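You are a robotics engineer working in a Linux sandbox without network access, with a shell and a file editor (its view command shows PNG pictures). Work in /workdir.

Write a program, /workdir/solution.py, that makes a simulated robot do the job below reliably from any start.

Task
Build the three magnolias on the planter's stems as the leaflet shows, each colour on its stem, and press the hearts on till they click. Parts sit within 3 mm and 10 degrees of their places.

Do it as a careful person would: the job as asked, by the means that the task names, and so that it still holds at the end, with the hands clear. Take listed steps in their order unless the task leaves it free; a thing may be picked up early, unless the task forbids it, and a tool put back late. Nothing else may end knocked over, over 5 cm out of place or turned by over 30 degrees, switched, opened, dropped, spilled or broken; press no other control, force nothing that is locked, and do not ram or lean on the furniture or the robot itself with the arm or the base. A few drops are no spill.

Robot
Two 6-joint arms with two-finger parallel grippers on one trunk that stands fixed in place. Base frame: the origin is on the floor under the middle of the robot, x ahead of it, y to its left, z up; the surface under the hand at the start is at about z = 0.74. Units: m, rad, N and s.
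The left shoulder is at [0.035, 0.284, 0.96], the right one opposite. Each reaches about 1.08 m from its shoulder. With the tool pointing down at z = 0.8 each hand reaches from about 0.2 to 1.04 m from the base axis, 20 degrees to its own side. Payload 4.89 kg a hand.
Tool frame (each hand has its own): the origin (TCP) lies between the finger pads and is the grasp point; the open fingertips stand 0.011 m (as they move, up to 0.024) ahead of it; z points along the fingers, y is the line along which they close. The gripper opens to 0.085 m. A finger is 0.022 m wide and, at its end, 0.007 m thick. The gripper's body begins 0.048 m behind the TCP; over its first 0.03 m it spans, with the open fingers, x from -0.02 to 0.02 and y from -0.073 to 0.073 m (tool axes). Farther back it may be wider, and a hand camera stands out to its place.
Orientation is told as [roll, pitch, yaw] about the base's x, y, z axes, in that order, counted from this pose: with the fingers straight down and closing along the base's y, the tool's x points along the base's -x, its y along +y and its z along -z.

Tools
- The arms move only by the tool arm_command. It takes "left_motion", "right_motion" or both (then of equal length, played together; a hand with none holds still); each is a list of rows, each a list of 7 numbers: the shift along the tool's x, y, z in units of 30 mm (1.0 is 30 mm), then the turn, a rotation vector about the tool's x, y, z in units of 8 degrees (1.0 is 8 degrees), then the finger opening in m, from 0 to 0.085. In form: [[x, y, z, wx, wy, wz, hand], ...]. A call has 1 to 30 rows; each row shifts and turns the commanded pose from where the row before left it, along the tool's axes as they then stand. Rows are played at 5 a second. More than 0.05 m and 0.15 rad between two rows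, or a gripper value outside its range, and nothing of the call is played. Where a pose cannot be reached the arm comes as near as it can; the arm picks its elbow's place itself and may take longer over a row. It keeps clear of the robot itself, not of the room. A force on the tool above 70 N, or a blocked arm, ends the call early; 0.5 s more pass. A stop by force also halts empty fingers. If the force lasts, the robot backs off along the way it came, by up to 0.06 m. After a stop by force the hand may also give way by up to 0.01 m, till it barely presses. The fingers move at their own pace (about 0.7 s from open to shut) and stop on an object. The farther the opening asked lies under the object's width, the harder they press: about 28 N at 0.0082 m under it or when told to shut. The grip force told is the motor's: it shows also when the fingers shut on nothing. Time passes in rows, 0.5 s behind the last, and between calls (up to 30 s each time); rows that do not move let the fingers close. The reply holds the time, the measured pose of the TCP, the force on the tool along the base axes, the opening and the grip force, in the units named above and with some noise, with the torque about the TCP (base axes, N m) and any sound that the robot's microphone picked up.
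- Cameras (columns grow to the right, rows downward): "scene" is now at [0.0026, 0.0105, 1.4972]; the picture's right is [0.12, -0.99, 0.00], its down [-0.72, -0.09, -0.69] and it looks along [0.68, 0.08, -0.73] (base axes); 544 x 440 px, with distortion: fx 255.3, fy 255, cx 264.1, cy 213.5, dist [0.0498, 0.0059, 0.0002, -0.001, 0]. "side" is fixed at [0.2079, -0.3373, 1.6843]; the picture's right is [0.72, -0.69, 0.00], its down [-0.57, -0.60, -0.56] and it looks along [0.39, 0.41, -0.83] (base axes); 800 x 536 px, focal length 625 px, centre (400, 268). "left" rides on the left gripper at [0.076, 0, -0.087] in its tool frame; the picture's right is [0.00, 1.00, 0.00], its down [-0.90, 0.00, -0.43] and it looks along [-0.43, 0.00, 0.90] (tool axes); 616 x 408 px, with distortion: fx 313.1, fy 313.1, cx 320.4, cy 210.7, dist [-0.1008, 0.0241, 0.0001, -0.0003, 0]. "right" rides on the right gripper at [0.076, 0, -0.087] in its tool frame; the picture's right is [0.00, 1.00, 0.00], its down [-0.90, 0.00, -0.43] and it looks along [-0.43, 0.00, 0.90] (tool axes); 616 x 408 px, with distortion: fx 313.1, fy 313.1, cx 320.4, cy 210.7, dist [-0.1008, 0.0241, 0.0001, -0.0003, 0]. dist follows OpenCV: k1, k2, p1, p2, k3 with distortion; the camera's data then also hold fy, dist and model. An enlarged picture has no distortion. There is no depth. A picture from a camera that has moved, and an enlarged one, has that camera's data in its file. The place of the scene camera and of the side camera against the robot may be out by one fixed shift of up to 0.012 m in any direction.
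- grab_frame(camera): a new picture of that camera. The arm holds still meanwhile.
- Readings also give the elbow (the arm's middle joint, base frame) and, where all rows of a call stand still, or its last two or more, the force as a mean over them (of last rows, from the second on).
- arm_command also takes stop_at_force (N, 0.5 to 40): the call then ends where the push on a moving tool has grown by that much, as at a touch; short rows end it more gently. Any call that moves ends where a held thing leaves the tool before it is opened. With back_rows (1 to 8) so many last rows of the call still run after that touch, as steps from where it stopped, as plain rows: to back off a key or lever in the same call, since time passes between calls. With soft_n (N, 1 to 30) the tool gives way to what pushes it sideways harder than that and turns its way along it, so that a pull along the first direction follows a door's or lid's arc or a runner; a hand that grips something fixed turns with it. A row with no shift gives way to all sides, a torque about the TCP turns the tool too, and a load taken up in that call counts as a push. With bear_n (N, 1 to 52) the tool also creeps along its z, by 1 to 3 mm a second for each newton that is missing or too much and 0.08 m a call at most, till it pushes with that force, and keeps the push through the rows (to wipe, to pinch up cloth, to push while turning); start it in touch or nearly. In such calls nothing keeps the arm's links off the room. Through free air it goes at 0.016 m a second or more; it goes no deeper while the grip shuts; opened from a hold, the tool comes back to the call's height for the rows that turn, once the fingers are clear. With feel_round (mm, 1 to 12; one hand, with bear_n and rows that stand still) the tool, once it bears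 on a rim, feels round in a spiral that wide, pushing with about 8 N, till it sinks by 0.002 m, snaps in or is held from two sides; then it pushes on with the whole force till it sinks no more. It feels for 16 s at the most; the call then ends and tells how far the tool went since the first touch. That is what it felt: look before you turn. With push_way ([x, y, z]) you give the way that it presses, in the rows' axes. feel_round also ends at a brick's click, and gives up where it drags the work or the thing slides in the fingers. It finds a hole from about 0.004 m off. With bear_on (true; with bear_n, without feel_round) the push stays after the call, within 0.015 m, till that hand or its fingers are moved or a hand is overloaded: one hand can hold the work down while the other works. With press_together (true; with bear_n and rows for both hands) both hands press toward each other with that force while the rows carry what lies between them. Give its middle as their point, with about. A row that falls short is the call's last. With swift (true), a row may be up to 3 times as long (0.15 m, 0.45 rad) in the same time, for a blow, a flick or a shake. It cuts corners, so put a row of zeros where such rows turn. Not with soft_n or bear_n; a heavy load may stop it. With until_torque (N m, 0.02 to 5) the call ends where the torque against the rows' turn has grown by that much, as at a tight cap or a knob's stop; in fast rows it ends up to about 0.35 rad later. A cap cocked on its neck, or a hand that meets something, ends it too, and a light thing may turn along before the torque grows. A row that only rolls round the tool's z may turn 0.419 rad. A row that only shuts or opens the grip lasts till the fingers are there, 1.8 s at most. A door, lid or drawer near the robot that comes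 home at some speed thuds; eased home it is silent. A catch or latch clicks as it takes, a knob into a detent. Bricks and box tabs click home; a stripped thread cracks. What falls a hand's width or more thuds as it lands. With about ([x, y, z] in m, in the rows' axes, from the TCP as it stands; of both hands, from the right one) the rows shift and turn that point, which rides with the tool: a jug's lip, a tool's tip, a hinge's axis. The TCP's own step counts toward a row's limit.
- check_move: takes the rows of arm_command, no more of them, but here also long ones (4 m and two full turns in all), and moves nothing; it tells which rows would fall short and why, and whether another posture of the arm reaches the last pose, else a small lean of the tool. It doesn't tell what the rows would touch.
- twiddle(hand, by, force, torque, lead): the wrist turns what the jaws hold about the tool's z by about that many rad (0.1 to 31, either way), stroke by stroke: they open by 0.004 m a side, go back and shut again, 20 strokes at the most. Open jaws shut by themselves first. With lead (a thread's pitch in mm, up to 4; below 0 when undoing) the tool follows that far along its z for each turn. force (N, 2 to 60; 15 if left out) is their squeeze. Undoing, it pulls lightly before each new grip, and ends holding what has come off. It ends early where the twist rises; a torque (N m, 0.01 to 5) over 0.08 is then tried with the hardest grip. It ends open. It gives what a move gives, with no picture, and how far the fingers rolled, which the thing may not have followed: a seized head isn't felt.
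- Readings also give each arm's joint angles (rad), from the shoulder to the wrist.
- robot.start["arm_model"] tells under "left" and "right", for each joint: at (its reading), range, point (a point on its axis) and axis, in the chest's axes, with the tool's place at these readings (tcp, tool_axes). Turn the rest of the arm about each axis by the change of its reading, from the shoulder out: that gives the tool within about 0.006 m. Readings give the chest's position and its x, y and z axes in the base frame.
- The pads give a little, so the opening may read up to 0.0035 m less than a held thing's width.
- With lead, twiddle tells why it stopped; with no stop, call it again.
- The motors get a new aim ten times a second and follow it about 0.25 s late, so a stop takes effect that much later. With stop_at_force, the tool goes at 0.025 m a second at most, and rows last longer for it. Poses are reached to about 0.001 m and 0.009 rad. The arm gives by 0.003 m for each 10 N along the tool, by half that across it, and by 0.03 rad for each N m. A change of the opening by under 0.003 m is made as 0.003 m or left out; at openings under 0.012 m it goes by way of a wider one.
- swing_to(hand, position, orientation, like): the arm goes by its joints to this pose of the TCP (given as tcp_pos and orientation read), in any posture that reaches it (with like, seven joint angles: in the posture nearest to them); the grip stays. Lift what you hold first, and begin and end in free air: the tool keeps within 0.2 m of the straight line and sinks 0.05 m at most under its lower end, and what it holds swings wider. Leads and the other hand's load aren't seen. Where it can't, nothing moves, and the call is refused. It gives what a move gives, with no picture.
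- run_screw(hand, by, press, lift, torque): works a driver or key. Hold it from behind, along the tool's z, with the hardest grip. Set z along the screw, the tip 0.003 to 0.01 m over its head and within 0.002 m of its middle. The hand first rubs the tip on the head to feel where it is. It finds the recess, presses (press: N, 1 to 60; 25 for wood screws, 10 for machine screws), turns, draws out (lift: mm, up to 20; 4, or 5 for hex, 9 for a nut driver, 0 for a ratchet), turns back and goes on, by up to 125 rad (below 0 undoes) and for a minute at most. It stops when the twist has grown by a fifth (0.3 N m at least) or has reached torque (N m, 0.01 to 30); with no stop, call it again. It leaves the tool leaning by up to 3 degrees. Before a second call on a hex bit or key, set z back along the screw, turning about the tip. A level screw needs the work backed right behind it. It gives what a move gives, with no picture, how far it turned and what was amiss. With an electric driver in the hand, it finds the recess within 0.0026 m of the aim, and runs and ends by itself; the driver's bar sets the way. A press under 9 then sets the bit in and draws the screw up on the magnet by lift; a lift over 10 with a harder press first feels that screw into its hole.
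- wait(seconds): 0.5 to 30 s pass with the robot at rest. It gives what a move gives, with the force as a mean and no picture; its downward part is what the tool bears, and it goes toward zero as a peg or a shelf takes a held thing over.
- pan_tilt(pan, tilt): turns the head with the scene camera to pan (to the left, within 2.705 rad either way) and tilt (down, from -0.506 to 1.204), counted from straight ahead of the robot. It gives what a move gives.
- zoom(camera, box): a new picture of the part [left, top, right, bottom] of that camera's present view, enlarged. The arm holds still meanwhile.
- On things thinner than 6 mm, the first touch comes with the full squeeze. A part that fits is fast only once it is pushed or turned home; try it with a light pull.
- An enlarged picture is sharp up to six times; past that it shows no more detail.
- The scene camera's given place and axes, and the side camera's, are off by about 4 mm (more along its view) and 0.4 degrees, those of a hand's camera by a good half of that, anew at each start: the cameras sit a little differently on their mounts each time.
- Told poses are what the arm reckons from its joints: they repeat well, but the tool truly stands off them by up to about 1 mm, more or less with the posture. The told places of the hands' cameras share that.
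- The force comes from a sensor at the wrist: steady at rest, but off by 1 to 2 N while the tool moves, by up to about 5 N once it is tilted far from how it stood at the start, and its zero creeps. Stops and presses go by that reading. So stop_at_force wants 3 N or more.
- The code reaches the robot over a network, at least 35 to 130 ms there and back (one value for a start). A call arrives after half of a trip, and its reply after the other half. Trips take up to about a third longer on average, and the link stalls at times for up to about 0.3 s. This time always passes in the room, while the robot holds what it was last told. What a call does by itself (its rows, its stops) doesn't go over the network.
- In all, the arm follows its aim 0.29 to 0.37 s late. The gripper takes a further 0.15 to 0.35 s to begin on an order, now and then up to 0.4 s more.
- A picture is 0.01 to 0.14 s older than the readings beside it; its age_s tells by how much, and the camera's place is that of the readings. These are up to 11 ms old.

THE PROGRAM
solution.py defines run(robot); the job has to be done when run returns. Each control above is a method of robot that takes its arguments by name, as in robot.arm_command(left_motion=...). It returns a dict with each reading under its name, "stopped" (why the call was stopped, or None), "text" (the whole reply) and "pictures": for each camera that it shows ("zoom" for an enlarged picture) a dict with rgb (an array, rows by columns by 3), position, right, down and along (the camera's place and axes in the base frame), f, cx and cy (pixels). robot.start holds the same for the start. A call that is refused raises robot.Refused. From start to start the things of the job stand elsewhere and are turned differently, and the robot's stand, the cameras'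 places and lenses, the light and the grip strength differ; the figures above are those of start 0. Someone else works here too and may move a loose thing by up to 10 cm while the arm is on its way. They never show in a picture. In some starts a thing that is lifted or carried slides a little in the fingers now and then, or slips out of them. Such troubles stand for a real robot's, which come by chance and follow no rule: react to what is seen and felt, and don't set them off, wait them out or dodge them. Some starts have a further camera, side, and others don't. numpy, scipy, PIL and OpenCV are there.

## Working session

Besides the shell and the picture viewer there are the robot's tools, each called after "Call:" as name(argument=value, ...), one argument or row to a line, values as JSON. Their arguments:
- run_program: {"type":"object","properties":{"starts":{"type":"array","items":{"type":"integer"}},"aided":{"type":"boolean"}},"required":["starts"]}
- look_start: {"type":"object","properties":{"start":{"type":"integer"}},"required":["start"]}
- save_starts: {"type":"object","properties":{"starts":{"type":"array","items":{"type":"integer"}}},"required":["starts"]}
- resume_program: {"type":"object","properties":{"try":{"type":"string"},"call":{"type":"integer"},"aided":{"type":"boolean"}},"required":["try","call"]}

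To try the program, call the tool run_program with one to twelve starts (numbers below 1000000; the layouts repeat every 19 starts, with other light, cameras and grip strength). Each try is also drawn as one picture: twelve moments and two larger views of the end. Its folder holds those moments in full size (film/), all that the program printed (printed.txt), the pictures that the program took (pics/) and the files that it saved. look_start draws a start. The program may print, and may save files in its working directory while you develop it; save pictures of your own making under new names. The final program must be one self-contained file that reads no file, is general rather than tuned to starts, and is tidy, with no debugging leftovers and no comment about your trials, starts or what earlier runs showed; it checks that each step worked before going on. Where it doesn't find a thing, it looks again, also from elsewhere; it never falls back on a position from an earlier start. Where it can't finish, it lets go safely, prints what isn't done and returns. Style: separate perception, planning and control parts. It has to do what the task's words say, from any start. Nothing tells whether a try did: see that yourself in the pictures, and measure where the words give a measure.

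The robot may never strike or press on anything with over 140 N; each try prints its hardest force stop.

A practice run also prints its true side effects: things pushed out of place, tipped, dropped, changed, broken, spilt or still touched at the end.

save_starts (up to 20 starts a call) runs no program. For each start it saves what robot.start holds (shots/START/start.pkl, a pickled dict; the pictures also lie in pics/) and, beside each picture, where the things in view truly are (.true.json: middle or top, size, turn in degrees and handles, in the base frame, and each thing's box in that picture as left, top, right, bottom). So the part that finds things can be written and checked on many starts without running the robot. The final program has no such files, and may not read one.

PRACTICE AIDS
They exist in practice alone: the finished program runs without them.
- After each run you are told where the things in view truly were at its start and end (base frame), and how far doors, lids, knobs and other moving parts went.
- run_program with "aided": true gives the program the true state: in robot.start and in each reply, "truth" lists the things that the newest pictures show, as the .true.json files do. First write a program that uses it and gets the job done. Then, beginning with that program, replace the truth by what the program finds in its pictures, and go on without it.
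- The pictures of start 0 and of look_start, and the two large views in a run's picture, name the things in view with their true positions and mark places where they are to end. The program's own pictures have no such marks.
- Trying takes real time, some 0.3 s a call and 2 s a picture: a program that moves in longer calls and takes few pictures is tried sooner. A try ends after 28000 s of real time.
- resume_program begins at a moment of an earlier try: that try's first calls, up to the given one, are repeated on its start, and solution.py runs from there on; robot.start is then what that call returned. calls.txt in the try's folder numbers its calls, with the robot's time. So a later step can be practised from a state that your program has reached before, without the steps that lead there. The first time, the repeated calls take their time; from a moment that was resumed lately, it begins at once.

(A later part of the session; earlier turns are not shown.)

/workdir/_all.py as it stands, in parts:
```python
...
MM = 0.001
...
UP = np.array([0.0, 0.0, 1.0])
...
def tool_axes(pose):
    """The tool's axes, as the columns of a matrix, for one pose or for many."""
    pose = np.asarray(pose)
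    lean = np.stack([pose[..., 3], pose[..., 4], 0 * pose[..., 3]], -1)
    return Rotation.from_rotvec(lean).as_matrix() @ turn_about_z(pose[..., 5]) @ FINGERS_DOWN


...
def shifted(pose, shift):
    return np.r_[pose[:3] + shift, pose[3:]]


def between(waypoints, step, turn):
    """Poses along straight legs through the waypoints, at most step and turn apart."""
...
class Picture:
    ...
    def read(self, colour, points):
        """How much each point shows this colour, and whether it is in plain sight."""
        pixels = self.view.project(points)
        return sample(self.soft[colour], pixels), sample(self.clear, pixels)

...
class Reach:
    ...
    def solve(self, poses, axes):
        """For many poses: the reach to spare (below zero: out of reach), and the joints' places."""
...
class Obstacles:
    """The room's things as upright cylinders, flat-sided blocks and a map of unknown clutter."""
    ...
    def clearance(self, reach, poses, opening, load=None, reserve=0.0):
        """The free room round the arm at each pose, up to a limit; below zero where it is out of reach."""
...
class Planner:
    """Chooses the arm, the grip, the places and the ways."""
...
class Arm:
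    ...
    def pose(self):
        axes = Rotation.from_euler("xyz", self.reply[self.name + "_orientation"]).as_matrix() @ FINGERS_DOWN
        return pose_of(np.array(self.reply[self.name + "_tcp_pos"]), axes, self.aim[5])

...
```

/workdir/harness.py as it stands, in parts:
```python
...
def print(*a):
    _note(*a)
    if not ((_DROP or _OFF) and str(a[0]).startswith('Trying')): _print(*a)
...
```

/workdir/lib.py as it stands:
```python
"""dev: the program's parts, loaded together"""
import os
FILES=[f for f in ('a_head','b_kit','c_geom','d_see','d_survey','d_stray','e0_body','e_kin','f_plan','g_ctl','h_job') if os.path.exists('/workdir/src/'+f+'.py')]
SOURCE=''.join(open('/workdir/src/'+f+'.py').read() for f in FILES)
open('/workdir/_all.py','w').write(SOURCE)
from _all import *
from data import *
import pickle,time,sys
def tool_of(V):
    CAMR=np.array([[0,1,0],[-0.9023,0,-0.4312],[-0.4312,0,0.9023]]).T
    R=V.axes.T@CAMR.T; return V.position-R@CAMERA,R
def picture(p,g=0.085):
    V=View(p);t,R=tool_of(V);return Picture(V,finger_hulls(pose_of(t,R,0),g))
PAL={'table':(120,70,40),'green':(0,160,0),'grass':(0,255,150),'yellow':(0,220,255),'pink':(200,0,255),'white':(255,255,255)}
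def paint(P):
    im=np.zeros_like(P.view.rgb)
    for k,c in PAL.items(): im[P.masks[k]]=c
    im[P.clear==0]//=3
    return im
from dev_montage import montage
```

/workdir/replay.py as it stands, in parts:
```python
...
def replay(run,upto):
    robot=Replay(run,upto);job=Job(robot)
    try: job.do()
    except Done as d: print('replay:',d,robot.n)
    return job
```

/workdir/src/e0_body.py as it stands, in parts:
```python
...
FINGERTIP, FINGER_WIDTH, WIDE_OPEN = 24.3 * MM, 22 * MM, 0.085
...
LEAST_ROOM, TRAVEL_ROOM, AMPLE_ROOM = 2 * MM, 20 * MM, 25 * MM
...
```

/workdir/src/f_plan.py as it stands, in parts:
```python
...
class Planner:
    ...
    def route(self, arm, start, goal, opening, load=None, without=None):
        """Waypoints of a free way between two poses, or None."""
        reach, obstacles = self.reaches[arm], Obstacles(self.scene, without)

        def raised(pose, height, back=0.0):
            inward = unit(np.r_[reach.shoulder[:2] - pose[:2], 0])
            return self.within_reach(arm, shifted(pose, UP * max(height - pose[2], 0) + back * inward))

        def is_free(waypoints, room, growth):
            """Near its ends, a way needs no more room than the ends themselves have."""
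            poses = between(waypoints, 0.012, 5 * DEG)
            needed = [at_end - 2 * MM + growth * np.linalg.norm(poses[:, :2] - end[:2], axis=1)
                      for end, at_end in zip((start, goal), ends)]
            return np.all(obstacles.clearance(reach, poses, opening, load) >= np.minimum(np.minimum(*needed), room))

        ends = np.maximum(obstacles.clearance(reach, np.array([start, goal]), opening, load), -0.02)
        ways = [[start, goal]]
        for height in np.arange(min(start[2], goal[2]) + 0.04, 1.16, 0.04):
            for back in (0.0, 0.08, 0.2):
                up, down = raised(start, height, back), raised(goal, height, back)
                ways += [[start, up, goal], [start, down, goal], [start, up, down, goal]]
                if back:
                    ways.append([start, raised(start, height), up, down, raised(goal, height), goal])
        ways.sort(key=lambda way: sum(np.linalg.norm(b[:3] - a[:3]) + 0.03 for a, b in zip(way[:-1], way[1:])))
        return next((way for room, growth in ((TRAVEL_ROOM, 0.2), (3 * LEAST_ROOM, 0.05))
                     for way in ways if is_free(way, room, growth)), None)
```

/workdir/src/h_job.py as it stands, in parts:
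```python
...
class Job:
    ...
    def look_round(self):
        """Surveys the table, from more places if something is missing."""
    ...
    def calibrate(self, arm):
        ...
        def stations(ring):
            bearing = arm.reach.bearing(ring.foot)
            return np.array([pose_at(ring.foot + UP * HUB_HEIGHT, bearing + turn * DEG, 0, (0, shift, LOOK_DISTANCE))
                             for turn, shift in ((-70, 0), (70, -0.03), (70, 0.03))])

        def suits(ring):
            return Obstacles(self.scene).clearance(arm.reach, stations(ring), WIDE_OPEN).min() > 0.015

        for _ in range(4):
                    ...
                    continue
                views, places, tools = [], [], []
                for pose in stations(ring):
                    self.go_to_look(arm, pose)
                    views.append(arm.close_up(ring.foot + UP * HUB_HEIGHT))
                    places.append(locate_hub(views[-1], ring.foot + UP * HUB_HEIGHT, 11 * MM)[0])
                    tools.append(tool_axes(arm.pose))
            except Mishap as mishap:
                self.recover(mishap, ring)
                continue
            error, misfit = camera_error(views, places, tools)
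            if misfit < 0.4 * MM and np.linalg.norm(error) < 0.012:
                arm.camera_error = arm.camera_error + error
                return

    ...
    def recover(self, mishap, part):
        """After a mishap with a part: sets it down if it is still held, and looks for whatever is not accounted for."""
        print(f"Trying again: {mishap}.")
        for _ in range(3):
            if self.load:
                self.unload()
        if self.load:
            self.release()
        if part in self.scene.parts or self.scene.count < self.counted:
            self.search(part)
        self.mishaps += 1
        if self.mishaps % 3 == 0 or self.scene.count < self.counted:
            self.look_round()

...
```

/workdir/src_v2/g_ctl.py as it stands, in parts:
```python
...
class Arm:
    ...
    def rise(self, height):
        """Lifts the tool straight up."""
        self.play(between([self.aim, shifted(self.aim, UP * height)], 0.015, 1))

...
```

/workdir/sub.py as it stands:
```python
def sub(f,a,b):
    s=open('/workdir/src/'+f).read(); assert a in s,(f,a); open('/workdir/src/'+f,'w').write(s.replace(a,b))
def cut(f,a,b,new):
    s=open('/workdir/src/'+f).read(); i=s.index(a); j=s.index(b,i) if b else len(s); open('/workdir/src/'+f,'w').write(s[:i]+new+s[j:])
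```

Call:
run_program(
  starts=[83,84,85,86,87,88,89,90],
  aided=true,
)

```text
start 83: the program ran to its end; ended at 598 s after 342 calls; force stops 0; side effects: none; picture: runs/020_start83/film.png
truly, at the start (base frame, m): mirrored planter middle [0.584, 0.076, 0.847], turned -6.0 degrees; leaf trio middle [0.529, 0.51, 0.746], turned -80.0 degrees; large petal ring middle [0.497, -0.327, 0.751], turned -2.0 degrees; small petal ring middle [0.565, 0.215, 0.754], turned 31.0 degrees; leaf trio middle [0.698, -0.187, 0.746], turned -63.0 degrees; large petal ring middle [0.54, 0.347, 0.751], turned -16.0 degrees; small petal ring middle [0.809, -0.309, 0.754], turned -88.0 degrees; leaf trio middle [0.756, 0.303, 0.746], turned -5.0 degrees; large petal ring middle [0.675, 0.493, 0.751], turned -23.0 degrees; small petal ring middle [0.524, -0.148, 0.754], turned 104.0 degrees; flower heart middle [0.431, -0.054, 0.748], turned -150.0 degrees; flower heart middle [0.622, -0.013, 0.748], turned -45.0 degrees; flower heart middle [0.482, -0.219, 0.748], turned 175.0 degrees; magnolia leaflet middle [0.93, 0.137, 0.873], turned -92.0 degrees
truly, at the end (base frame, m): mirrored planter middle [0.584, 0.077, 0.847], turned -6.0 degrees; leaf trio middle [0.707, 0.051, 0.876], turned -96.0 degrees; large petal ring middle [0.46, 0.091, 0.863], turned 54.0 degrees; small petal ring middle [0.462, 0.091, 0.878], turned 24.0 degrees; leaf trio middle [0.458, 0.078, 0.846], turned -96.0 degrees; large petal ring middle [0.583, 0.076, 0.933], turned -55.0 degrees; small petal ring middle [0.586, 0.076, 0.948], turned -37.0 degrees; leaf trio middle [0.593, 0.069, 0.916], turned -36.0 degrees; large petal ring middle [0.708, 0.063, 0.893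], turned -46.0 degrees; small petal ring middle [0.707, 0.065, 0.908], turned 113.0 degrees; flower heart middle [0.46, 0.09, 0.887], turned -95.0 degrees; flower heart middle [0.584, 0.077, 0.957], turned -157.0 degrees; flower heart middle [0.708, 0.063, 0.917], turned -94.0 degrees; push-on candle cup middle [0.59, 0.775, 0.757], turned -90.0 degrees; taper candle middle [0.715, 0.748, 0.798], turned -90.0 degrees
All three magnolias are built.

start 84: the program ran to its end; ended at 762 s after 449 calls; force stops 0; side effects: none; picture: runs/020_start84/film.png
truly, at the start (base frame, m): mirrored planter middle [0.761, 0.041, 0.847], turned -90.0 degrees; leaf trio middle [0.614, 0.419, 0.746], turned -81.0 degrees; large petal ring middle [0.644, -0.379, 0.751], turned 6.0 degrees; small petal ring middle [0.605, -0.024, 0.754], turned -30.0 degrees; leaf trio middle [0.658, -0.234, 0.746], turned -63.0 degrees; large petal ring middle [0.627, 0.212, 0.751], turned -163.0 degrees; small petal ring middle [0.842, -0.395, 0.754], turned -175.0 degrees; leaf trio middle [0.786, 0.317, 0.746], turned -6.0 degrees; large petal ring middle [0.807, 0.489, 0.751], turned 131.0 degrees; small petal ring middle [0.498, -0.034, 0.754], turned -97.0 degrees; flower heart middle [0.498, 0.105, 0.748], turned -172.0 degrees; flower heart middle [0.585, 0.333, 0.748], turned 53.0 degrees; flower heart middle [0.841, -0.016, 0.748], turned -60.0 degrees
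truly, at the end (base frame, m): mirrored planter middle [0.761, 0.041, 0.847], turned -90.0 degrees; leaf trio middle [0.748, -0.085, 0.876], turned -177.0 degrees; large petal ring middle [0.761, 0.167, 0.863], turned 90.0 degrees; small petal ring middle [0.762, 0.164, 0.878], turned -61.0 degrees; leaf trio middle [0.772, 0.041, 0.916], turned 0.0 degrees; large petal ring middle [0.761, 0.041, 0.933], turned 159.0 degrees; small petal ring middle [0.76, 0.04, 0.948], turned -123.0 degrees; leaf trio middle [0.767, 0.156, 0.846], turned -60.0 degrees; large petal ring middle [0.761, -0.084, 0.893], turned 50.0 degrees; small petal ring middle [0.76, -0.086, 0.908], turned -114.0 degrees; flower heart middle [0.761, 0.041, 0.957], turned -98.0 degrees; flower heart middle [0.761, 0.166, 0.887], turned 179.0 degrees; flower heart middle [0.761, -0.084, 0.917], turned -108.0 degrees; drip dish middle [0.55, 0.75, 0.746], turned -90.0 degrees; push-on candle cup middle [0.64, 0.725, 0.757], turned -90.0 degrees
Trying again: the right arm was stopped: stopped in row 7 (right hand): the held thing left the tool; the commanded pose is now the measured one.
All three magnolias are built.

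start 85: the program ran to its end; ended at 815 s after 444 calls; force stops 0; side effects: none; picture: runs/020_start85/film.png
truly, at the start (base frame, m): mirrored planter middle [0.797, 0.204, 0.847], turned -90.0 degrees; leaf trio middle [0.632, 0.453, 0.746], turned -123.0 degrees; large petal ring middle [0.659, -0.169, 0.751], turned 175.0 degrees; small petal ring middle [0.558, 0.107, 0.754], turned 176.0 degrees; leaf trio middle [0.89, -0.09, 0.746], turned -67.0 degrees; large petal ring middle [0.634, 0.293, 0.751], turned 142.0 degrees; small petal ring middle [0.81, -0.248, 0.754], turned 153.0 degrees; leaf trio middle [0.829, 0.465, 0.746], turned -12.0 degrees; large petal ring middle [0.846, 0.691, 0.751], turned -144.0 degrees; small petal ring middle [0.687, -0.023, 0.754], turned -132.0 degrees; flower heart middle [0.889, 0.139, 0.748], turned 78.0 degrees; flower heart middle [0.867, 0.22, 0.748], turned 123.0 degrees; flower heart middle [0.553, 0.021, 0.748], turned -120.0 degrees
truly, at the end (base frame, m): mirrored planter middle [0.797, 0.204, 0.847], turned -90.0 degrees; leaf trio middle [0.784, 0.08, 0.876], turned 179.0 degrees; large petal ring middle [0.798, 0.329, 0.863], turned -91.0 degrees; small petal ring middle [0.796, 0.327, 0.878], turned -133.0 degrees; leaf trio middle [0.809, 0.204, 0.916], turned -1.0 degrees; large petal ring middle [0.797, 0.204, 0.933], turned 160.0 degrees; small petal ring middle [0.795, 0.205, 0.948], turned 165.0 degrees; leaf trio middle [0.804, 0.319, 0.846], turned -60.0 degrees; large petal ring middle [0.796, 0.08, 0.893], turned 169.0 degrees; small petal ring middle [0.795, 0.077, 0.908], turned -115.0 degrees; flower heart middle [0.796, 0.079, 0.917], turned -116.0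 degrees; flower heart middle [0.798, 0.329, 0.887], turned -15.0 degrees; flower heart middle [0.797, 0.204, 0.957], turned 120.0 degrees
Trying again: there is no free way for the right arm.
Trying again: there is no free way for the left arm.
Trying again: the fingers did not get hold of the leaf trio.
All three magnolias are built.

start 86: the program ran to its end; ended at 686 s after 399 calls; force stops 0; side effects: none; picture: runs/020_start86/film.png
truly, at the start (base frame, m): mirrored planter middle [0.86, 0.21, 0.847], turned -90.0 degrees; leaf trio middle [0.741, 0.643, 0.746], turned -80.0 degrees; large petal ring middle [0.682, -0.257, 0.751], turned 52.0 degrees; small petal ring middle [0.738, 0.245, 0.754], turned -41.0 degrees; leaf trio middle [0.829, -0.08, 0.746], turned -72.0 degrees; large petal ring middle [0.696, 0.448, 0.751], turned 11.0 degrees; small petal ring middle [0.915, -0.202, 0.754], turned -6.0 degrees; leaf trio middle [0.851, 0.453, 0.746], turned -18.0 degrees; large petal ring middle [0.92, 0.607, 0.751], turned 161.0 degrees; small petal ring middle [0.68, -0.055, 0.754], turned -58.0 degrees; flower heart middle [0.611, 0.309, 0.748], turned 46.0 degrees; flower heart middle [0.714, 0.154, 0.748], turned -22.0 degrees; flower heart middle [0.618, 0.233, 0.748], turned 89.0 degrees
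truly, at the end (base frame, m): mirrored planter middle [0.86, 0.21, 0.847], turned -90.0 degrees; leaf trio middle [0.847, 0.086, 0.876], turned 179.0 degrees; large petal ring middle [0.861, 0.336, 0.863], turned 29.0 degrees; small petal ring middle [0.859, 0.334, 0.878], turned -134.0 degrees; leaf trio middle [0.872, 0.211, 0.916], turned 0.0 degrees; large petal ring middle [0.86, 0.211, 0.933], turned -21.0 degrees; small petal ring middle [0.862, 0.212, 0.948], turned 20.0 degrees; leaf trio middle [0.866, 0.325, 0.846], turned -60.0 degrees; large petal ring middle [0.86, 0.086, 0.893], turned 108.0 degrees; small petal ring middle [0.861, 0.084, 0.908], turned -41.0 degrees; flower heart middle [0.86, 0.085, 0.917], turned 150.0 degrees; flower heart middle [0.86, 0.335, 0.887], turned -175.0 degrees; flower heart middle [0.86, 0.21, 0.957], turned -62.0 degrees
All three magnolias are built.

start 87: the program ran to its end; ended at 613 s after 362 calls; force stops 0; side effects: none; picture: runs/020_start87/film.png
truly, at the start (base frame, m): mirrored planter middle [0.658, 0.111, 0.847], turned -81.0 degrees; leaf trio middle [0.592, 0.533, 0.746], turned -57.0 degrees; large petal ring middle [0.53, -0.345, 0.751], turned -153.0 degrees; small petal ring middle [0.506, 0.27, 0.754], turned 89.0 degrees; leaf trio middle [0.719, -0.167, 0.746], turned -51.0 degrees; large petal ring middle [0.518, 0.108, 0.751], turned -1.0 degrees; small petal ring middle [0.73, -0.362, 0.754], turned -133.0 degrees; leaf trio middle [0.704, 0.366, 0.746], turned 1.0 degrees; large petal ring middle [0.785, 0.514, 0.751], turned -30.0 degrees; small petal ring middle [0.516, -0.108, 0.754], turned 108.0 degrees; flower heart middle [0.766, 0.039, 0.748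], turned -81.0 degrees; flower heart middle [0.48, -0.199, 0.748], turned -91.0 degrees; flower heart middle [0.438, 0.014, 0.748], turned -34.0 degrees
truly, at the end (base frame, m): mirrored planter middle [0.658, 0.111, 0.847], turned -81.0 degrees; leaf trio middle [0.666, -0.014, 0.876], turned -170.0 degrees; large petal ring middle [0.638, 0.234, 0.863], turned -81.0 degrees; small petal ring middle [0.64, 0.235, 0.878], turned 22.0 degrees; leaf trio middle [0.67, 0.113, 0.916], turned 10.0 degrees; large petal ring middle [0.658, 0.111, 0.933], turned -11.0 degrees; small petal ring middle [0.657, 0.109, 0.948], turned -114.0 degrees; leaf trio middle [0.646, 0.225, 0.846], turned -50.0 degrees; large petal ring middle [0.678, -0.012, 0.893], turned -60.0 degrees; small petal ring middle [0.677, -0.01, 0.908], turned 111.0 degrees; flower heart middle [0.658, 0.111, 0.957], turned -37.0 degrees; flower heart middle [0.678, -0.013, 0.917], turned 6.0 degrees; flower heart middle [0.638, 0.234, 0.887], turned 124.0 degrees; push-on candle cup middle [0.59, 0.775, 0.757], turned -90.0 degrees; drip dish middle [0.5, 0.8, 0.746], turned -90.0 degrees; taper candle middle [0.715, 0.748, 0.798], turned -90.0 degrees
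All three magnolias are built.

start 88: the program ran to its end; ended at 698 s after 398 calls; force stops 0; side effects: none; picture: runs/020_start88/film.png
truly, at the start (base frame, m): mirrored planter middle [0.767, 0.219, 0.847], turned -91.0 degrees; leaf trio middle [0.563, 0.48, 0.746], turned -80.0 degrees; large petal ring middle [0.573, -0.246, 0.751], turned 45.0 degrees; small petal ring middle [0.653, 0.076, 0.754], turned -106.0 degrees; leaf trio middle [0.76, -0.104, 0.746], turned -26.0 degrees; large petal ring middle [0.558, 0.229, 0.751], turned 83.0 degrees; small petal ring middle [0.838, -0.241, 0.754], turned -145.0 degrees; leaf trio middle [0.889, 0.442, 0.746], turned 11.0 degrees; large petal ring middle [0.791, 0.646, 0.751], turned -73.0 degrees; small petal ring middle [0.535, -0.046, 0.754], turned 176.0 degrees; flower heart middle [0.488, 0.11, 0.748], turned 74.0 degrees; flower heart middle [0.841, 0.316, 0.748], turned -140.0 degrees; flower heart middle [0.597, -0.12, 0.748], turned -143.0 degrees
truly, at the end (base frame, m): mirrored planter middle [0.767, 0.219, 0.847], turned -91.0 degrees; leaf trio middle [0.753, 0.095, 0.876], turned 178.0 degrees; large petal ring middle [0.769, 0.345, 0.863], turned 149.0 degrees; small petal ring middle [0.77, 0.343, 0.878], turned -61.0 degrees; leaf trio middle [0.779, 0.219, 0.916], turned 0.0 degrees; large petal ring middle [0.767, 0.219, 0.933], turned 99.0 degrees; small petal ring middle [0.765, 0.217, 0.948], turned -124.0 degrees; leaf trio middle [0.776, 0.355, 0.846], turned 59.0 degrees; large petal ring middle [0.765, 0.094, 0.893], turned -132.0 degrees; small petal ring middle [0.762, 0.094, 0.908], turned 174.0 degrees; flower heart middle [0.769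, 0.344, 0.887], turned -90.0 degrees; flower heart middle [0.765, 0.094, 0.917], turned 59.0 degrees; flower heart middle [0.767, 0.219, 0.957], turned 27.0 degrees
All three magnolias are built.

start 89: the program ran to its end; ended at 625 s after 371 calls; force stops 0; side effects: none; picture: runs/020_start89/film.png
truly, at the start (base frame, m): mirrored planter middle [0.726, 0.21, 0.847], turned -95.0 degrees; leaf trio middle [0.574, 0.568, 0.746], turned -123.0 degrees; large petal ring middle [0.531, -0.276, 0.751], turned -29.0 degrees; small petal ring middle [0.53, 0.254, 0.754], turned -72.0 degrees; leaf trio middle [0.83, -0.092, 0.746], turned -44.0 degrees; large petal ring middle [0.543, 0.421, 0.751], turned 1.0 degrees; small petal ring middle [0.804, -0.258, 0.754], turned -174.0 degrees; leaf trio middle [0.768, 0.451, 0.746], turned -11.0 degrees; large petal ring middle [0.733, 0.703, 0.751], turned -6.0 degrees; small petal ring middle [0.591, -0.011, 0.754], turned -29.0 degrees; flower heart middle [0.814, 0.101, 0.748], turned -124.0 degrees; flower heart middle [0.63, 0.155, 0.748], turned -152.0 degrees; flower heart middle [0.678, -0.187, 0.748], turned 93.0 degrees
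truly, at the end (base frame, m): mirrored planter middle [0.726, 0.21, 0.847], turned -95.0 degrees; leaf trio middle [0.704, 0.086, 0.876], turned 175.0 degrees; large petal ring middle [0.737, 0.334, 0.863], turned 87.0 degrees; small petal ring middle [0.738, 0.332, 0.878], turned -63.0 degrees; leaf trio middle [0.738, 0.208, 0.916], turned -5.0 degrees; large petal ring middle [0.726, 0.21, 0.933], turned -25.0 degrees; small petal ring middle [0.725, 0.208, 0.948], turned -129.0 degrees; leaf trio middle [0.741, 0.323, 0.846], turned -64.0 degrees; large petal ring middle [0.716, 0.085, 0.893], turned -75.0 degrees; small petal ring middle [0.717, 0.084, 0.908], turned -48.0 degrees; flower heart middle [0.726, 0.21, 0.957], turned 8.0 degrees; flower heart middle [0.737, 0.334, 0.887], turned -34.0 degrees; flower heart middle [0.716, 0.085, 0.917], turned 25.0 degrees
All three magnolias are built.

start 90: the program ran to its end; ended at 728 s after 397 calls; force stops 0; side effects: none; picture: runs/020_start90/film.png
truly, at the start (base frame, m): mirrored planter middle [0.887, 0.084, 0.847], turned -94.0 degrees; leaf trio middle [0.715, 0.492, 0.746], turned -119.0 degrees; large petal ring middle [0.699, -0.222, 0.751], turned -64.0 degrees; small petal ring middle [0.757, 0.143, 0.754], turned 30.0 degrees; leaf trio middle [0.917, -0.155, 0.746], turned -17.0 degrees; large petal ring middle [0.771, 0.353, 0.751], turned -12.0 degrees; small petal ring middle [1.018, -0.331, 0.754], turned 139.0 degrees; leaf trio middle [0.948, 0.367, 0.746], turned 17.0 degrees; large petal ring middle [0.91, 0.533, 0.751], turned -41.0 degrees; small petal ring middle [0.719, -0.081, 0.754], turned -144.0 degrees; flower heart middle [0.675, 0.17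, 0.748], turned -81.0 degrees; flower heart middle [0.978, 0.205, 0.748], turned -73.0 degrees; flower heart middle [0.8, -0.099, 0.748], turned -9.0 degrees
truly, at the end (base frame, m): mirrored planter middle [0.887, 0.084, 0.847], turned -94.0 degrees; leaf trio middle [0.866, -0.04, 0.876], turned 179.0 degrees; large petal ring middle [0.896, 0.208, 0.863], turned 23.0 degrees; small petal ring middle [0.897, 0.207, 0.878], turned -65.0 degrees; leaf trio middle [0.898, 0.083, 0.916], turned -3.0 degrees; large petal ring middle [0.886, 0.084, 0.933], turned -28.0 degrees; small petal ring middle [0.884, 0.085, 0.948], turned 163.0 degrees; leaf trio middle [0.902, 0.219, 0.846], turned 55.0 degrees; large petal ring middle [0.878, -0.04, 0.893], turned -134.0 degrees; small petal ring middle [0.877, -0.043, 0.908], turned -119.0 degrees; flower heart middle [0.896, 0.209, 0.887], turned -156.0 degrees; flower heart middle [0.887, 0.084, 0.957], turned 161.0 degrees; flower heart middle [0.878, -0.041, 0.917], turned -168.0 degrees
Trying again: the left arm was stopped: stopped in row 4 (left hand): the held thing left the tool; the commanded pose is now the measured one.
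All three magnolias are built.
```

```bash
cd /workdir && python judge.py '020*' && python st.py 020_start85 -m | cut -c1-200; python lg.py 020_start85 | grep -n -B14 -A3 'recover text' | cut -c1-230 | head -90
```

```text
020_start83 worst 2.2 mm 1 deg []
020_start84 worst 2.2 mm 3 deg []
020_start85 worst 1.6 mm 1 deg []
020_start86 worst 2.2 mm 2 deg []
020_start87 worst 1.9 mm 1 deg []
020_start88 worst 2.3 mm 1 deg []
020_start89 worst 1.5 mm 2 deg []
020_start90 worst 1.6 mm 4 deg []
== start85
31 RECOVER there is no free way for the right arm
57-     *locate_hub place=[0.8151 0.466  0.752 ] edges=2.431 guess=[0.8197 0.4707 0.752 ]
58-     *camera_error error=[-0.002  -0.0029  0.0002] misfit=7.904e-05
59-24 t=45 move_alone.travel.play l13 [0.4498, 0.5697, 1.1] F[0.4, -0.8, 0.0] g0.0852
60-25 t=49 move_alone.travel.play r17 [0.8835, -0.0848, 0.8153] F[0.0, 0.0, -0.2] g0.0852
61-26 t=0 g.look_at.shot
62-27 t=0 g.look_at.close_up
63-     *locate_hub place=[ 0.8826 -0.0821  0.752 ] edges=2.016 guess=[ 0.8818 -0.0815  0.752 ]
64-     *look_at ok=True kind=leaf trio colour=green foot=[ 0.8826 -0.0821  0.74  ] axes=z[0. 0. 1.]x53 match=0.9633
65-28 t=50 move_alone.travel.play r2 [0.8831, -0.0819, 0.8215] F[0.4, 0.0, -0.2] g0.0852
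66-29 t=0 do.calibrate.close_up
67-     *locate_hub place=[ 0.8826 -0.082   0.752 ] edges=2.057 guess=[ 0.8826 -0.0821  0.752 ]
68-30 t=55 move_alone.travel.play r20 [0.853, -0.0787, 0.8212] F[0.4, -0.1, 0.1] g0.0852
69-31 t=0 do.calibrate.close_up
70-     *locate_hub place=[ 0.8849 -0.0796  0.752 ] edges=2.061 guess=[ 0.8826 -0.0821  0.752 ]
71:     *recover text=there is no free way for the right arm
72-     !Trying again: there is no free way for the right arm.
73-32 t=62 move_alone.travel.play r26 [0.8803, -0.1012, 0.9985] F[0.7, 0.5, 0.1] g0.0852
74-33 t=0 recover.search.shot
--
116-60 t=118 let_go.set_fingers.play l2 [0.5815, -0.0679, 0.7669] F[1.3, -1.7, 1.0] g0.0304
117-61 t=120 let_go.rise.play l4 [0.5812, -0.0677, 0.8124] F[0.9, -0.9, -0.5] g0.0304
118-     *carry_out arm=left stem=None to=[0.571  0.21   0.7481] pick=[ 0.869   0.2216  0.7674  0.0895  0.246  -0.3491] put=[ 0.5628  0.2124  0.7674 -0.1683  0.2005  0.6981] kind=heart colour=heart foot=[0.8711 0.2133 0.7481] axes
119-62 t=127 move_alone.travel.play l22 [0.8717, 0.2187, 0.8174] F[0.5, -0.2, 0.6] g0.0852
120-63 t=0 g.look_at.shot
121-     *fit_heart match=0.9356 zoom=False at=[0.8682 0.221  0.7481] tilt=90
122-64 t=0 g.look_at.close_up
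123-     *fit_heart match=0.9376 zoom=True at=[0.8682 0.2207 0.7481] tilt=90
124-     *look_at ok=True kind=heart colour=heart foot=[0.8747 0.2118 0.7481] axes=z[-0.59  0.81  0.  ]x126 match=0.9376
125-65 t=130 move_alone.travel.play l6 [0.8715, 0.2189, 0.8125] F[0.6, 0.2, 0.0] g0.0296
126-66 t=133 grasp.advance.play l12 [0.8714, 0.22, 0.7675] F[0.8, -0.2, 0.0] g0.0296
127-67 t=134 grasp.set_fingers.play l2 [0.8714, 0.22, 0.7674] F[0.9, -0.1, 0.1] g0.0156
128-68 t=136 grasp.rise.play l4 [0.8712, 0.2201, 0.812] F[0.4, -0.2, 0.3] g0.0156
129-     *grasp foot=[-0.01   -0.007   0.0173] axes=z[0.74 0.64 0.2 ]x-179
130:     *recover text=there is no free way for the left arm
131-     !Trying again: there is no free way for the left arm.
132-69 t=137 unload.rise.play l2 [0.8714, 0.2199, 0.832] F[0.0, -0.1, -0.5] g0.0156
133-70 t=142 move_alone.travel.play l19 [0.5631, 0.2107, 0.8128] F[0.2, -0.5, 0.0] g0.0156
--
181-     *fit_heart match=0.7625 zoom=False at=[0.6309 0.2881 0.7483] tilt=122
182-     *fit_heart match=0.7438 zoom=False at=[0.6299 0.2908 0.7483] tilt=122
183-     *fit_heart match=0.7433 zoom=False at=[0.6357 0.2862 0.7483] tilt=122
184-     *fit_heart match=0.3116 zoom=False at=[0.8917 0.234  0.7481] tilt=90
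185-     *find_again near=[0.5701 0.2055 0.7481] found={'kind': 'heart', 'colour': 'heart', 'foot': array([0.5801, 0.2178, 0.7481]), 'axes': array([[-0.    ,  0.3563, -0.9344],
186-       [-0.    , -0.9344, -0.3563],
187-       [-1.    ,  0.    ,  0.    ]]), 'match': 0.89539943487243}
188-     *carry_out arm=right stem=None to=[0.66 0.16 0.74] pick=[ 0.884  -0.0827  0.7734  0.0155 -0.1062  0.2629] put=[ 0.6588  0.1588  0.7702  0.1234 -0.1234  0.7854] kind=leaf trio colour=green foot=[ 0.8838 -0.0831  0.7432] ax
189-83 t=176 move_alone.travel.play l11 [0.4503, 0.57, 1.0999] F[-0.2, -0.7, 0.5] g0.0852
190-84 t=181 move_alone.travel.play r17 [0.8883, -0.0813, 0.8209] F[0.5, 0.1, 0.5] g0.0212
191-85 t=182 move_alone.travel.play r2 [0.8865, -0.0813, 0.8181] F[0.7, 0.4, 0.3] g0.0212
192-86 t=185 grasp.advance.play r12 [0.8841, -0.0825, 0.7738] F[0.8, -0.5, 0.8] g0.0212
193-87 t=187 grasp.set_fingers.play r2 [0.8844, -0.0824, 0.776] F[0.3, 0.3, 3.3] g0.0000
194-88 t=188 grasp.set_fingers.play r2 [0.8842, -0.0824, 0.7736] F[0.6, 0.1, 0.3] g0.0208
195:     *recover text=the fingers did not get hold of the leaf trio
196-     !Trying again: the fingers did not get hold of the leaf trio.
197-89 t=191 unload.rise.play r2 [0.881, -0.0819, 0.7938] F[0.5, 0.1, 0.5] g0.0208
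198-90 t=195 move_alone.travel.play r17 [0.8817, -0.1028, 0.9984] F[0.6, 0.9, 0.8] g0.0852Traceback (most recent call last):
  File "/workdir/st.py", line 18, in <module>
    t=T[idx];site=Site(*T[0]['centre'][:2],np.radians(T[0]['yaw']));f=d['found'];trouble=2
        ^^^
NameError: name 'idx' is not defined. Did you mean: 'id'?
```

```bash
cd /workdir && cat replay.py | head -60
```

```text
"""dev: run the program against a logged run, up to a call"""
from lib import *
import _all
from lg import load,attach
class Done(Exception): pass
class Replay:
    class Refused(Exception): pass
    def __init__(s,run,upto):
        s.run,s.L=load(run);attach(s.run,s.L);s.calls=[e for e in s.L if 'kw' in e];s.n=0;s.upto=upto
        s.start=dict(s.L[0]['reply'],pictures={c:loadpic(s.run+'/pics/000_%s.png'%c) for c in ('left','right','scene')})
    def __getattr__(s,name):
        def call(**kw):
            if s.n>=s.upto or s.n>=len(s.calls): raise Done('end')
            e=s.calls[s.n]
            if e['kind']!=name: raise Done('diverged at %d: %s for %s'%(e['n'],name,e['kind']))
            s.n+=1;r=dict(e['reply'])
            if 'file' in e: r['pictures']={'zoom' if name=='zoom' else kw['camera']:loadpic(e['file'])}
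            return r
        return call
def replay(run,upto):
    robot=Replay(run,upto);job=Job(robot)
    try: job.do()
    except Done as d: print('replay:',d,robot.n)
    return job
```

```bash
cd /workdir && cat > t27.py <<'EOF'
from replay import *
import _all
orig=Planner.route
def route(s,arm,start,goal,opening,load=None,without=None):
    r=orig(s,arm,start,goal,opening,load,without)
    if r is None:
        ob=Obstacles(s.scene,without);reach=s.reaches[arm];P=np.array([start,goal])
        print('NONE',arm,'spare',reach.solve(P,tool_axes(P))[0].round(4),'ends',ob.clearance(reach,P,opening,load).round(4))
        up=np.array([shifted(start,UP*h) for h in np.arange(0,0.2,0.012)])
        print(' straight up',(ob.clearance(reach,up,opening,load)*1e3).round(1), (reach.solve(up,tool_axes(up))[0]*1e3).round(0))
    return r
Planner.route=route
replay('020_start85',70)
EOF
python t27.py
```

```text
NONE right spare [ 0.0521 -0.0006] ends [ 0.025 -1.   ]
 straight up [25. 25. 25. 25. 25. 25. 25. 25. 25. 25. 25. 25. 25. 25. 25. 25. 25.] [52. 50. 48. 46. 44. 42. 39. 36. 33. 30. 27. 23. 19. 16. 12.  7.  3.]
NONE right spare [ 0.0521 -0.0006] ends [ 0.025 -1.   ]
 straight up [25. 25. 25. 25. 25. 25. 25. 25. 25. 25. 25. 25. 25. 25. 25. 25. 25.] [52. 50. 48. 46. 44. 42. 39. 36. 33. 30. 27. 23. 19. 16. 12.  7.  3.]
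Trying again: there is no free way for the right arm.
NONE left spare [0.0121 0.3377] ends [0.0074 0.025 ]
 straight up [    7.4     7.4     7.4     8.1    12.5    19.8 -1000.  -1000.  -1000.  -1000.  -1000.  -1000.  -1000.  -1000.  -1000.  -1000.  -1000. ] [ 12.  10.   8.   6.   4.   2.  -1.  -4.  -7. -10. -13. -17. -20. -24. -28. -32. -36.]
Trying again: there is no free way for the left arm.
replay: end 70
```

```bash
cd /workdir && python - <<'EOF'
from sub import *
sub('f_plan.py','((TRAVEL_ROOM, 0.2), (3 * LEAST_ROOM, 0.05))','((TRAVEL_ROOM, 0.2), (3 * LEAST_ROOM, 0.05), (1.5 * LEAST_ROOM, 0.0))')
EOF
python t27.py
```

```text
NONE right spare [ 0.0521 -0.0006] ends [ 0.025 -1.   ]
 straight up [25. 25. 25. 25. 25. 25. 25. 25. 25. 25. 25. 25. 25. 25. 25. 25. 25.] [52. 50. 48. 46. 44. 42. 39. 36. 33. 30. 27. 23. 19. 16. 12.  7.  3.]
NONE right spare [ 0.0521 -0.0006] ends [ 0.025 -1.   ]
 straight up [25. 25. 25. 25. 25. 25. 25. 25. 25. 25. 25. 25. 25. 25. 25. 25. 25.] [52. 50. 48. 46. 44. 42. 39. 36. 33. 30. 27. 23. 19. 16. 12.  7.  3.]
Trying again: there is no free way for the right arm.
replay: end 70
```

```bash
cd /workdir && python - <<'EOF'
from sub import *
sub('f_plan.py','((TRAVEL_ROOM, 0.2), (3 * LEAST_ROOM, 0.05), (1.5 * LEAST_ROOM, 0.0))','((TRAVEL_ROOM, 0.2), (3 * LEAST_ROOM, 0.05))')
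sub('f_plan.py','''        def is_free(''','''        def over(pose, height):
            """Straight over a pose: at a height, or as near to it as the arm reaches."""
            poses = between([pose, np.r_[pose[:2], max(height, pose[2]), pose[3:]]], 0.005, 1)
            return [pose, *poses[reach.solve(poses, tool_axes(poses))[0] > 3 * MM]][-1]

        def is_free(''')
sub('f_plan.py','''                    ways.append([start, raised(start, height), up, down, raised(goal, height), goal])
''','''                    ways += [[start, first(start, height), up, down, first(goal, height), goal]
                             for first in (raised, over)]
''')
sub('h_job.py','''            return Obstacles(self.scene).clearance(arm.reach, stations(ring), WIDE_OPEN).min() > 0.015
''','''            return Obstacles(self.scene).clearance(arm.reach, stations(ring), WIDE_OPEN, reserve=0.012).min() > 0.015
''')
sub('h_job.py','''                self.recover(mishap, ring)
                continue
''','''                print(f"Trying again: {mishap}.")
                self.look_round()
                continue
''')
EOF
cp src/h_job.py /tmp/h_new.py; git -C /workdir status >/dev/null 2>&1
python - <<'EOF'
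s=open('/tmp/h_new.py').read().replace(', reserve=0.012','').replace('''                print(f"Trying again: {mishap}.")
                self.look_round()
''','''                self.recover(mishap, ring)
''')
open('/workdir/src/h_job.py','w').write(s)
EOF
sed -i 's/^    return r$/    elif load is not None: print([w[:3].round(3).tolist() for w in r], Obstacles(s.scene,without).clearance(s.reaches[arm],between(r,0.005,0.05),opening,load).min())\n    return r/' t27.py; python t27.py | tail -4; cp /tmp/h_new.py src/h_job.py
```

```text
Trying again: there is no free way for the right arm.
[[0.892, 0.139, 0.812], [0.854, 0.152, 0.972], [0.581, -0.068, 0.972], [0.581, -0.068, 0.812]] 0.02049926522507428
[[0.872, 0.22, 0.812], [0.872, 0.22, 0.862], [0.784, 0.241, 1.092], [0.489, 0.243, 1.092], [0.563, 0.212, 1.092], [0.563, 0.212, 0.812]] 0.00736743706234691
replay: end 70
```

```bash
cd /workdir && python - <<'EOF'
from sub import *
sub('f_plan.py','''[[start, first(start, height), up, down, first(goal, height), goal]
                             for first in (raised, over)]''','''[[start, lifted(start, height), up, down, lifted(goal, height), goal]
                             for lifted in (raised, over)]''')
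EOF
cat > mkfinal.sh <<'EOF'
#!/bin/sh
cd /workdir; python -c "import lib; open('solution.py','w').write(lib.SOURCE)" && python -c "import solution" && wc -l solution.py && awk 'length>120' solution.py
EOF
chmod +x mkfinal.sh; ./mkfinal.sh; grep -nE 'open\(|pickle|truth|imwrite|print\(' solution.py; tail -32 solution.py; cp -r src src_v5
```

```text
2001 solution.py
1757:                print(f"Trying again: {mishap}.")
1885:        print(f"Trying again: {mishap}.")
1989:                print(f"The {arm.name} arm stays where it is: {mishap}.")
1992:        print("Not done: " + ", ".join(missing) + "." if missing else "All three magnolias are built.")
2000:        print(f"Giving up: {trouble}.")
        for arm in self.arms.values():
            self.calibrate(arm)
        for arm, tool, picture in shots:
            picture.view.position += tool @ arm.camera_error
        self.scene.planter = fit_planter([shot[2] for shot in shots], astuple(self.scene.planter))[0]
        self.clear_round_planter()
        for _ in range(2):
            stems = STEMS
            for kind in STEPS:
                stems = [stem for stem in stems if (kind, stem) in self.scene.built or self.build(kind, stem)]

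    def finish(self):
        """Lets go, takes the hands away and tells what is not done."""
        if self.load:
            self.release()
        for arm in self.arms.values():
            try:
                self.rest(arm)
            except Mishap as mishap:
                print(f"The {arm.name} arm stays where it is: {mishap}.")
        missing = [f"{kind.name} of the {stem.colour} flower" for kind in STEPS for stem in STEMS
                   if (kind, stem) not in self.done]
        print("Not done: " + ", ".join(missing) + "." if missing else "All three magnolias are built.")


def run(robot):
    job = Job(robot)
    try:
        job.do()
    except Exception as trouble:    # whatever it was, the hands still have to let go and leave
        print(f"Giving up: {trouble}.")
    job.finish()
```

Call:
run_program(
  starts=[100,101,102,103,104],
)

```text
start 100: the program ran to its end; ended at 743 s after 410 calls; force stops 0; side effects: none; picture: runs/021_start100/film.png
truly, at the start (base frame, m): mirrored planter middle [0.905, 0.265, 0.847], turned -82.0 degrees; leaf trio middle [0.667, 0.615, 0.746], turned -71.0 degrees; large petal ring middle [0.814, -0.184, 0.751], turned 89.0 degrees; small petal ring middle [0.654, 0.299, 0.754], turned 135.0 degrees; leaf trio middle [0.898, -0.003, 0.746], turned -38.0 degrees; large petal ring middle [0.725, 0.419, 0.751], turned -1.0 degrees; small petal ring middle [0.639, -0.13, 0.754], turned -28.0 degrees; leaf trio middle [0.899, 0.507, 0.746], turned -17.0 degrees; large petal ring middle [0.834, 0.666, 0.751], turned 170.0 degrees; small petal ring middle [0.773, 0.152, 0.754], turned -176.0 degrees; flower heart middle [0.668, 0.11, 0.748], turned 60.0 degrees; flower heart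 middle [0.661, 0.043, 0.748], turned -46.0 degrees; flower heart middle [0.724, 0.025, 0.748], turned 47.0 degrees
truly, at the end (base frame, m): mirrored planter middle [0.905, 0.265, 0.847], turned -82.0 degrees; leaf trio middle [0.91, 0.14, 0.876], turned -174.0 degrees; large petal ring middle [0.889, 0.389, 0.863], turned 158.0 degrees; small petal ring middle [0.889, 0.392, 0.878], turned 92.0 degrees; leaf trio middle [0.918, 0.267, 0.916], turned 8.0 degrees; large petal ring middle [0.906, 0.266, 0.933], turned -12.0 degrees; small petal ring middle [0.908, 0.267, 0.948], turned 29.0 degrees; leaf trio middle [0.896, 0.38, 0.846], turned -52.0 degrees; large petal ring middle [0.922, 0.142, 0.893], turned 118.0 degrees; small petal ring middle [0.919, 0.142, 0.908], turned -177.0 degrees; flower heart middle [0.889, 0.389, 0.887], turned -169.0 degrees; flower heart middle [0.922, 0.141, 0.917], turned 53.0 degrees; flower heart middle [0.905, 0.265, 0.957], turned -97.0 degrees
Trying again: the fingers did not get hold of the heart.
All three magnolias are built.

start 101: the program ran to its end; ended at 701 s after 388 calls; force stops 0; side effects: none; picture: runs/021_start101/film.png
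truly, at the start (base frame, m): mirrored planter middle [0.738, 0.059, 0.847], turned -90.0 degrees; leaf trio middle [0.533, 0.453, 0.746], turned -101.0 degrees; large petal ring middle [0.534, -0.391, 0.751], turned 86.0 degrees; small petal ring middle [0.553, 0.067, 0.754], turned -177.0 degrees; leaf trio middle [0.715, -0.185, 0.746], turned -44.0 degrees; large petal ring middle [0.609, 0.285, 0.751], turned -28.0 degrees; small petal ring middle [0.559, -0.2, 0.754], turned -146.0 degrees; leaf trio middle [0.769, 0.285, 0.746], turned 0.0 degrees; large petal ring middle [0.837, 0.446, 0.751], turned -140.0 degrees; small petal ring middle [0.507, -0.039, 0.754], turned -81.0 degrees; flower heart middle [0.64, 0.161, 0.748], turned -17.0 degrees; flower heart middle [0.539, 0.179, 0.748], turned -27.0 degrees; flower heart middle [0.828, 0.07, 0.748], turned 89.0 degrees
truly, at the end (base frame, m): mirrored planter middle [0.738, 0.06, 0.847], turned -90.0 degrees; leaf trio middle [0.726, -0.065, 0.876], turned 180.0 degrees; large petal ring middle [0.738, 0.184, 0.863], turned 153.0 degrees; small petal ring middle [0.736, 0.186, 0.878], turned 154.0 degrees; leaf trio middle [0.751, 0.06, 0.916], turned 0.0 degrees; large petal ring middle [0.738, 0.059, 0.933], turned -20.0 degrees; small petal ring middle [0.737, 0.058, 0.948], turned -123.0 degrees; leaf trio middle [0.744, 0.196, 0.846], turned 64.0 degrees; large petal ring middle [0.739, -0.065, 0.893], turned 167.0 degrees; small petal ring middle [0.738, -0.068, 0.908], turned -112.0 degrees; flower heart middle [0.738, 0.185, 0.887], turned 135.0 degrees; flower heart middle [0.738, 0.06, 0.957], turned 166.0 degrees; flower heart middle [0.738, -0.065, 0.917], turned 41.0 degrees; drip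 dish middle [0.55, 0.75, 0.746], turned -90.0 degrees; push-on candle cup middle [0.64, 0.725, 0.757], turned -90.0 degrees
All three magnolias are built.

start 102: the program ran to its end; ended at 645 s after 360 calls; force stops 0; side effects: none; picture: runs/021_start102/film.png
truly, at the start (base frame, m): mirrored planter middle [0.584, 0.076, 0.847], turned -6.0 degrees; leaf trio middle [0.529, 0.51, 0.746], turned -80.0 degrees; large petal ring middle [0.497, -0.327, 0.751], turned -2.0 degrees; small petal ring middle [0.565, 0.215, 0.754], turned 31.0 degrees; leaf trio middle [0.698, -0.187, 0.746], turned -63.0 degrees; large petal ring middle [0.54, 0.347, 0.751], turned -16.0 degrees; small petal ring middle [0.809, -0.309, 0.754], turned -88.0 degrees; leaf trio middle [0.756, 0.303, 0.746], turned -5.0 degrees; large petal ring middle [0.675, 0.493, 0.751], turned -23.0 degrees; small petal ring middle [0.524, -0.148, 0.754], turned 104.0 degrees; flower heart middle [0.431, -0.054, 0.748], turned -150.0 degrees; flower heart middle [0.622, -0.013, 0.748], turned -45.0 degrees; flower heart middle [0.482, -0.219, 0.748], turned 175.0 degrees; rhinestone trim spool middle [1.0, -0.35, 0.768], turned -90.0 degrees; magnolia leaflet middle [0.93, 0.137, 0.873], turned -92.0 degrees
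truly, at the end (base frame, m): mirrored planter middle [0.584, 0.076, 0.847], turned -6.0 degrees; leaf trio middle [0.707, 0.05, 0.876], turned -97.0 degrees; large petal ring middle [0.46, 0.09, 0.863], turned 54.0 degrees; small petal ring middle [0.461, 0.09, 0.878], turned 24.0 degrees; leaf trio middle [0.458, 0.078, 0.846], turned -96.0 degrees; large petal ring middle [0.584, 0.076, 0.933], turned -57.0 degrees; small petal ring middle [0.585, 0.075, 0.948], turned -38.0 degrees; leaf trio middle [0.593, 0.069, 0.916], turned -37.0 degrees; large petal ring middle [0.708, 0.062, 0.893], turned -46.0 degrees; small petal ring middle [0.707, 0.065, 0.908], turned 114.0 degrees; flower heart middle [0.459, 0.09, 0.887], turned -95.0 degrees; flower heart middle [0.584, 0.076, 0.957], turned -159.0 degrees; flower heart middle [0.708, 0.063, 0.917], turned -95.0 degrees; push-on candle cup middle [0.59, 0.775, 0.757], turned -90.0 degrees; taper candle middle [0.715, 0.748, 0.798], turned -90.0 degrees
Trying again: the fingers did not get hold of the leaf trio.
All three magnolias are built.

start 103: the program ran to its end; ended at 671 s after 388 calls; force stops 0; side effects: none; picture: runs/021_start103/film.png
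truly, at the start (base frame, m): mirrored planter middle [0.761, 0.041, 0.847], turned -90.0 degrees; leaf trio middle [0.614, 0.419, 0.746], turned -81.0 degrees; large petal ring middle [0.644, -0.379, 0.751], turned 6.0 degrees; small petal ring middle [0.605, -0.024, 0.754], turned -30.0 degrees; leaf trio middle [0.658, -0.234, 0.746], turned -63.0 degrees; large petal ring middle [0.627, 0.212, 0.751], turned -163.0 degrees; small petal ring middle [0.842, -0.396, 0.754], turned -175.0 degrees; leaf trio middle [0.786, 0.316, 0.746], turned -6.0 degrees; large petal ring middle [0.807, 0.489, 0.751], turned 131.0 degrees; small petal ring middle [0.498, -0.034, 0.754], turned -97.0 degrees; flower heart middle [0.498, 0.105, 0.748], turned -172.0 degrees; flower heart middle [0.585, 0.333, 0.748], turned 53.0 degrees; flower heart middle [0.841, -0.016, 0.748], turned -60.0 degrees; rhinestone trim spool middle [1.05, -0.4, 0.768], turned -90.0 degrees; magnolia leaflet middle [0.995, -0.018, 0.873], turned -94.0 degrees
truly, at the end (base frame, m): mirrored planter middle [0.761, 0.041, 0.847], turned -90.0 degrees; leaf trio middle [0.748, -0.084, 0.876], turned -176.0 degrees; large petal ring middle [0.761, 0.167, 0.863], turned 90.0 degrees; small petal ring middle [0.762, 0.164, 0.878], turned -60.0 degrees; leaf trio middle [0.773, 0.041, 0.916], turned 0.0 degrees; large petal ring middle [0.761, 0.041, 0.933], turned 161.0 degrees; small petal ring middle [0.76, 0.039, 0.948], turned -123.0 degrees; leaf trio middle [0.767, 0.156, 0.846], turned -59.0 degrees; large petal ring middle [0.761, -0.084, 0.893], turned 49.0 degrees; small petal ring middle [0.759, -0.085, 0.908], turned -114.0 degrees; flower heart middle [0.761, 0.041, 0.957], turned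 -88.0 degrees; flower heart middle [0.761, 0.166, 0.887], turned -178.0 degrees; flower heart middle [0.761, -0.084, 0.917], turned 175.0 degrees; drip dish middle [0.55, 0.75, 0.746], turned -90.0 degrees; push-on candle cup middle [0.64, 0.725, 0.757], turned -90.0 degrees
All three magnolias are built.

start 104: the program ran to its end; ended at 714 s after 392 calls; force stops 0; side effects: none; picture: runs/021_start104/film.png
truly, at the start (base frame, m): mirrored planter middle [0.797, 0.204, 0.847], turned -90.0 degrees; leaf trio middle [0.632, 0.453, 0.746], turned -123.0 degrees; large petal ring middle [0.659, -0.169, 0.751], turned 175.0 degrees; small petal ring middle [0.558, 0.107, 0.754], turned 176.0 degrees; leaf trio middle [0.89, -0.09, 0.746], turned -67.0 degrees; large petal ring middle [0.634, 0.293, 0.751], turned 142.0 degrees; small petal ring middle [0.81, -0.248, 0.754], turned 153.0 degrees; leaf trio middle [0.829, 0.465, 0.746], turned -12.0 degrees; large petal ring middle [0.846, 0.691, 0.751], turned -144.0 degrees; small petal ring middle [0.687, -0.023, 0.754], turned -132.0 degrees; flower heart middle [0.889, 0.139, 0.748], turned 78.0 degrees; flower heart middle [0.867, 0.22, 0.748], turned 123.0 degrees; flower heart middle [0.553, 0.021, 0.748], turned -120.0 degrees; magnolia leaflet middle [1.034, 0.304, 0.873], turned -94.0 degrees
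truly, at the end (base frame, m): mirrored planter middle [0.797, 0.204, 0.847], turned -90.0 degrees; leaf trio middle [0.784, 0.08, 0.876], turned 179.0 degrees; large petal ring middle [0.798, 0.33, 0.863], turned -90.0 degrees; small petal ring middle [0.796, 0.328, 0.878], turned -131.0 degrees; leaf trio middle [0.809, 0.204, 0.916], turned -2.0 degrees; large petal ring middle [0.797, 0.205, 0.933], turned 160.0 degrees; small petal ring middle [0.795, 0.205, 0.948], turned 165.0 degrees; leaf trio middle [0.803, 0.319, 0.846], turned -60.0 degrees; large petal ring middle [0.796, 0.08, 0.893], turned 169.0 degrees; small petal ring middle [0.796, 0.077, 0.908], turned -115.0 degrees; flower heart middle [0.798, 0.329, 0.887], turned -42.0 degrees; flower heart middle [0.796, 0.079, 0.917], turned 14.0 degrees; flower heart middle [0.797, 0.204, 0.957], turned 114.0 degrees
All three magnolias are built.
```

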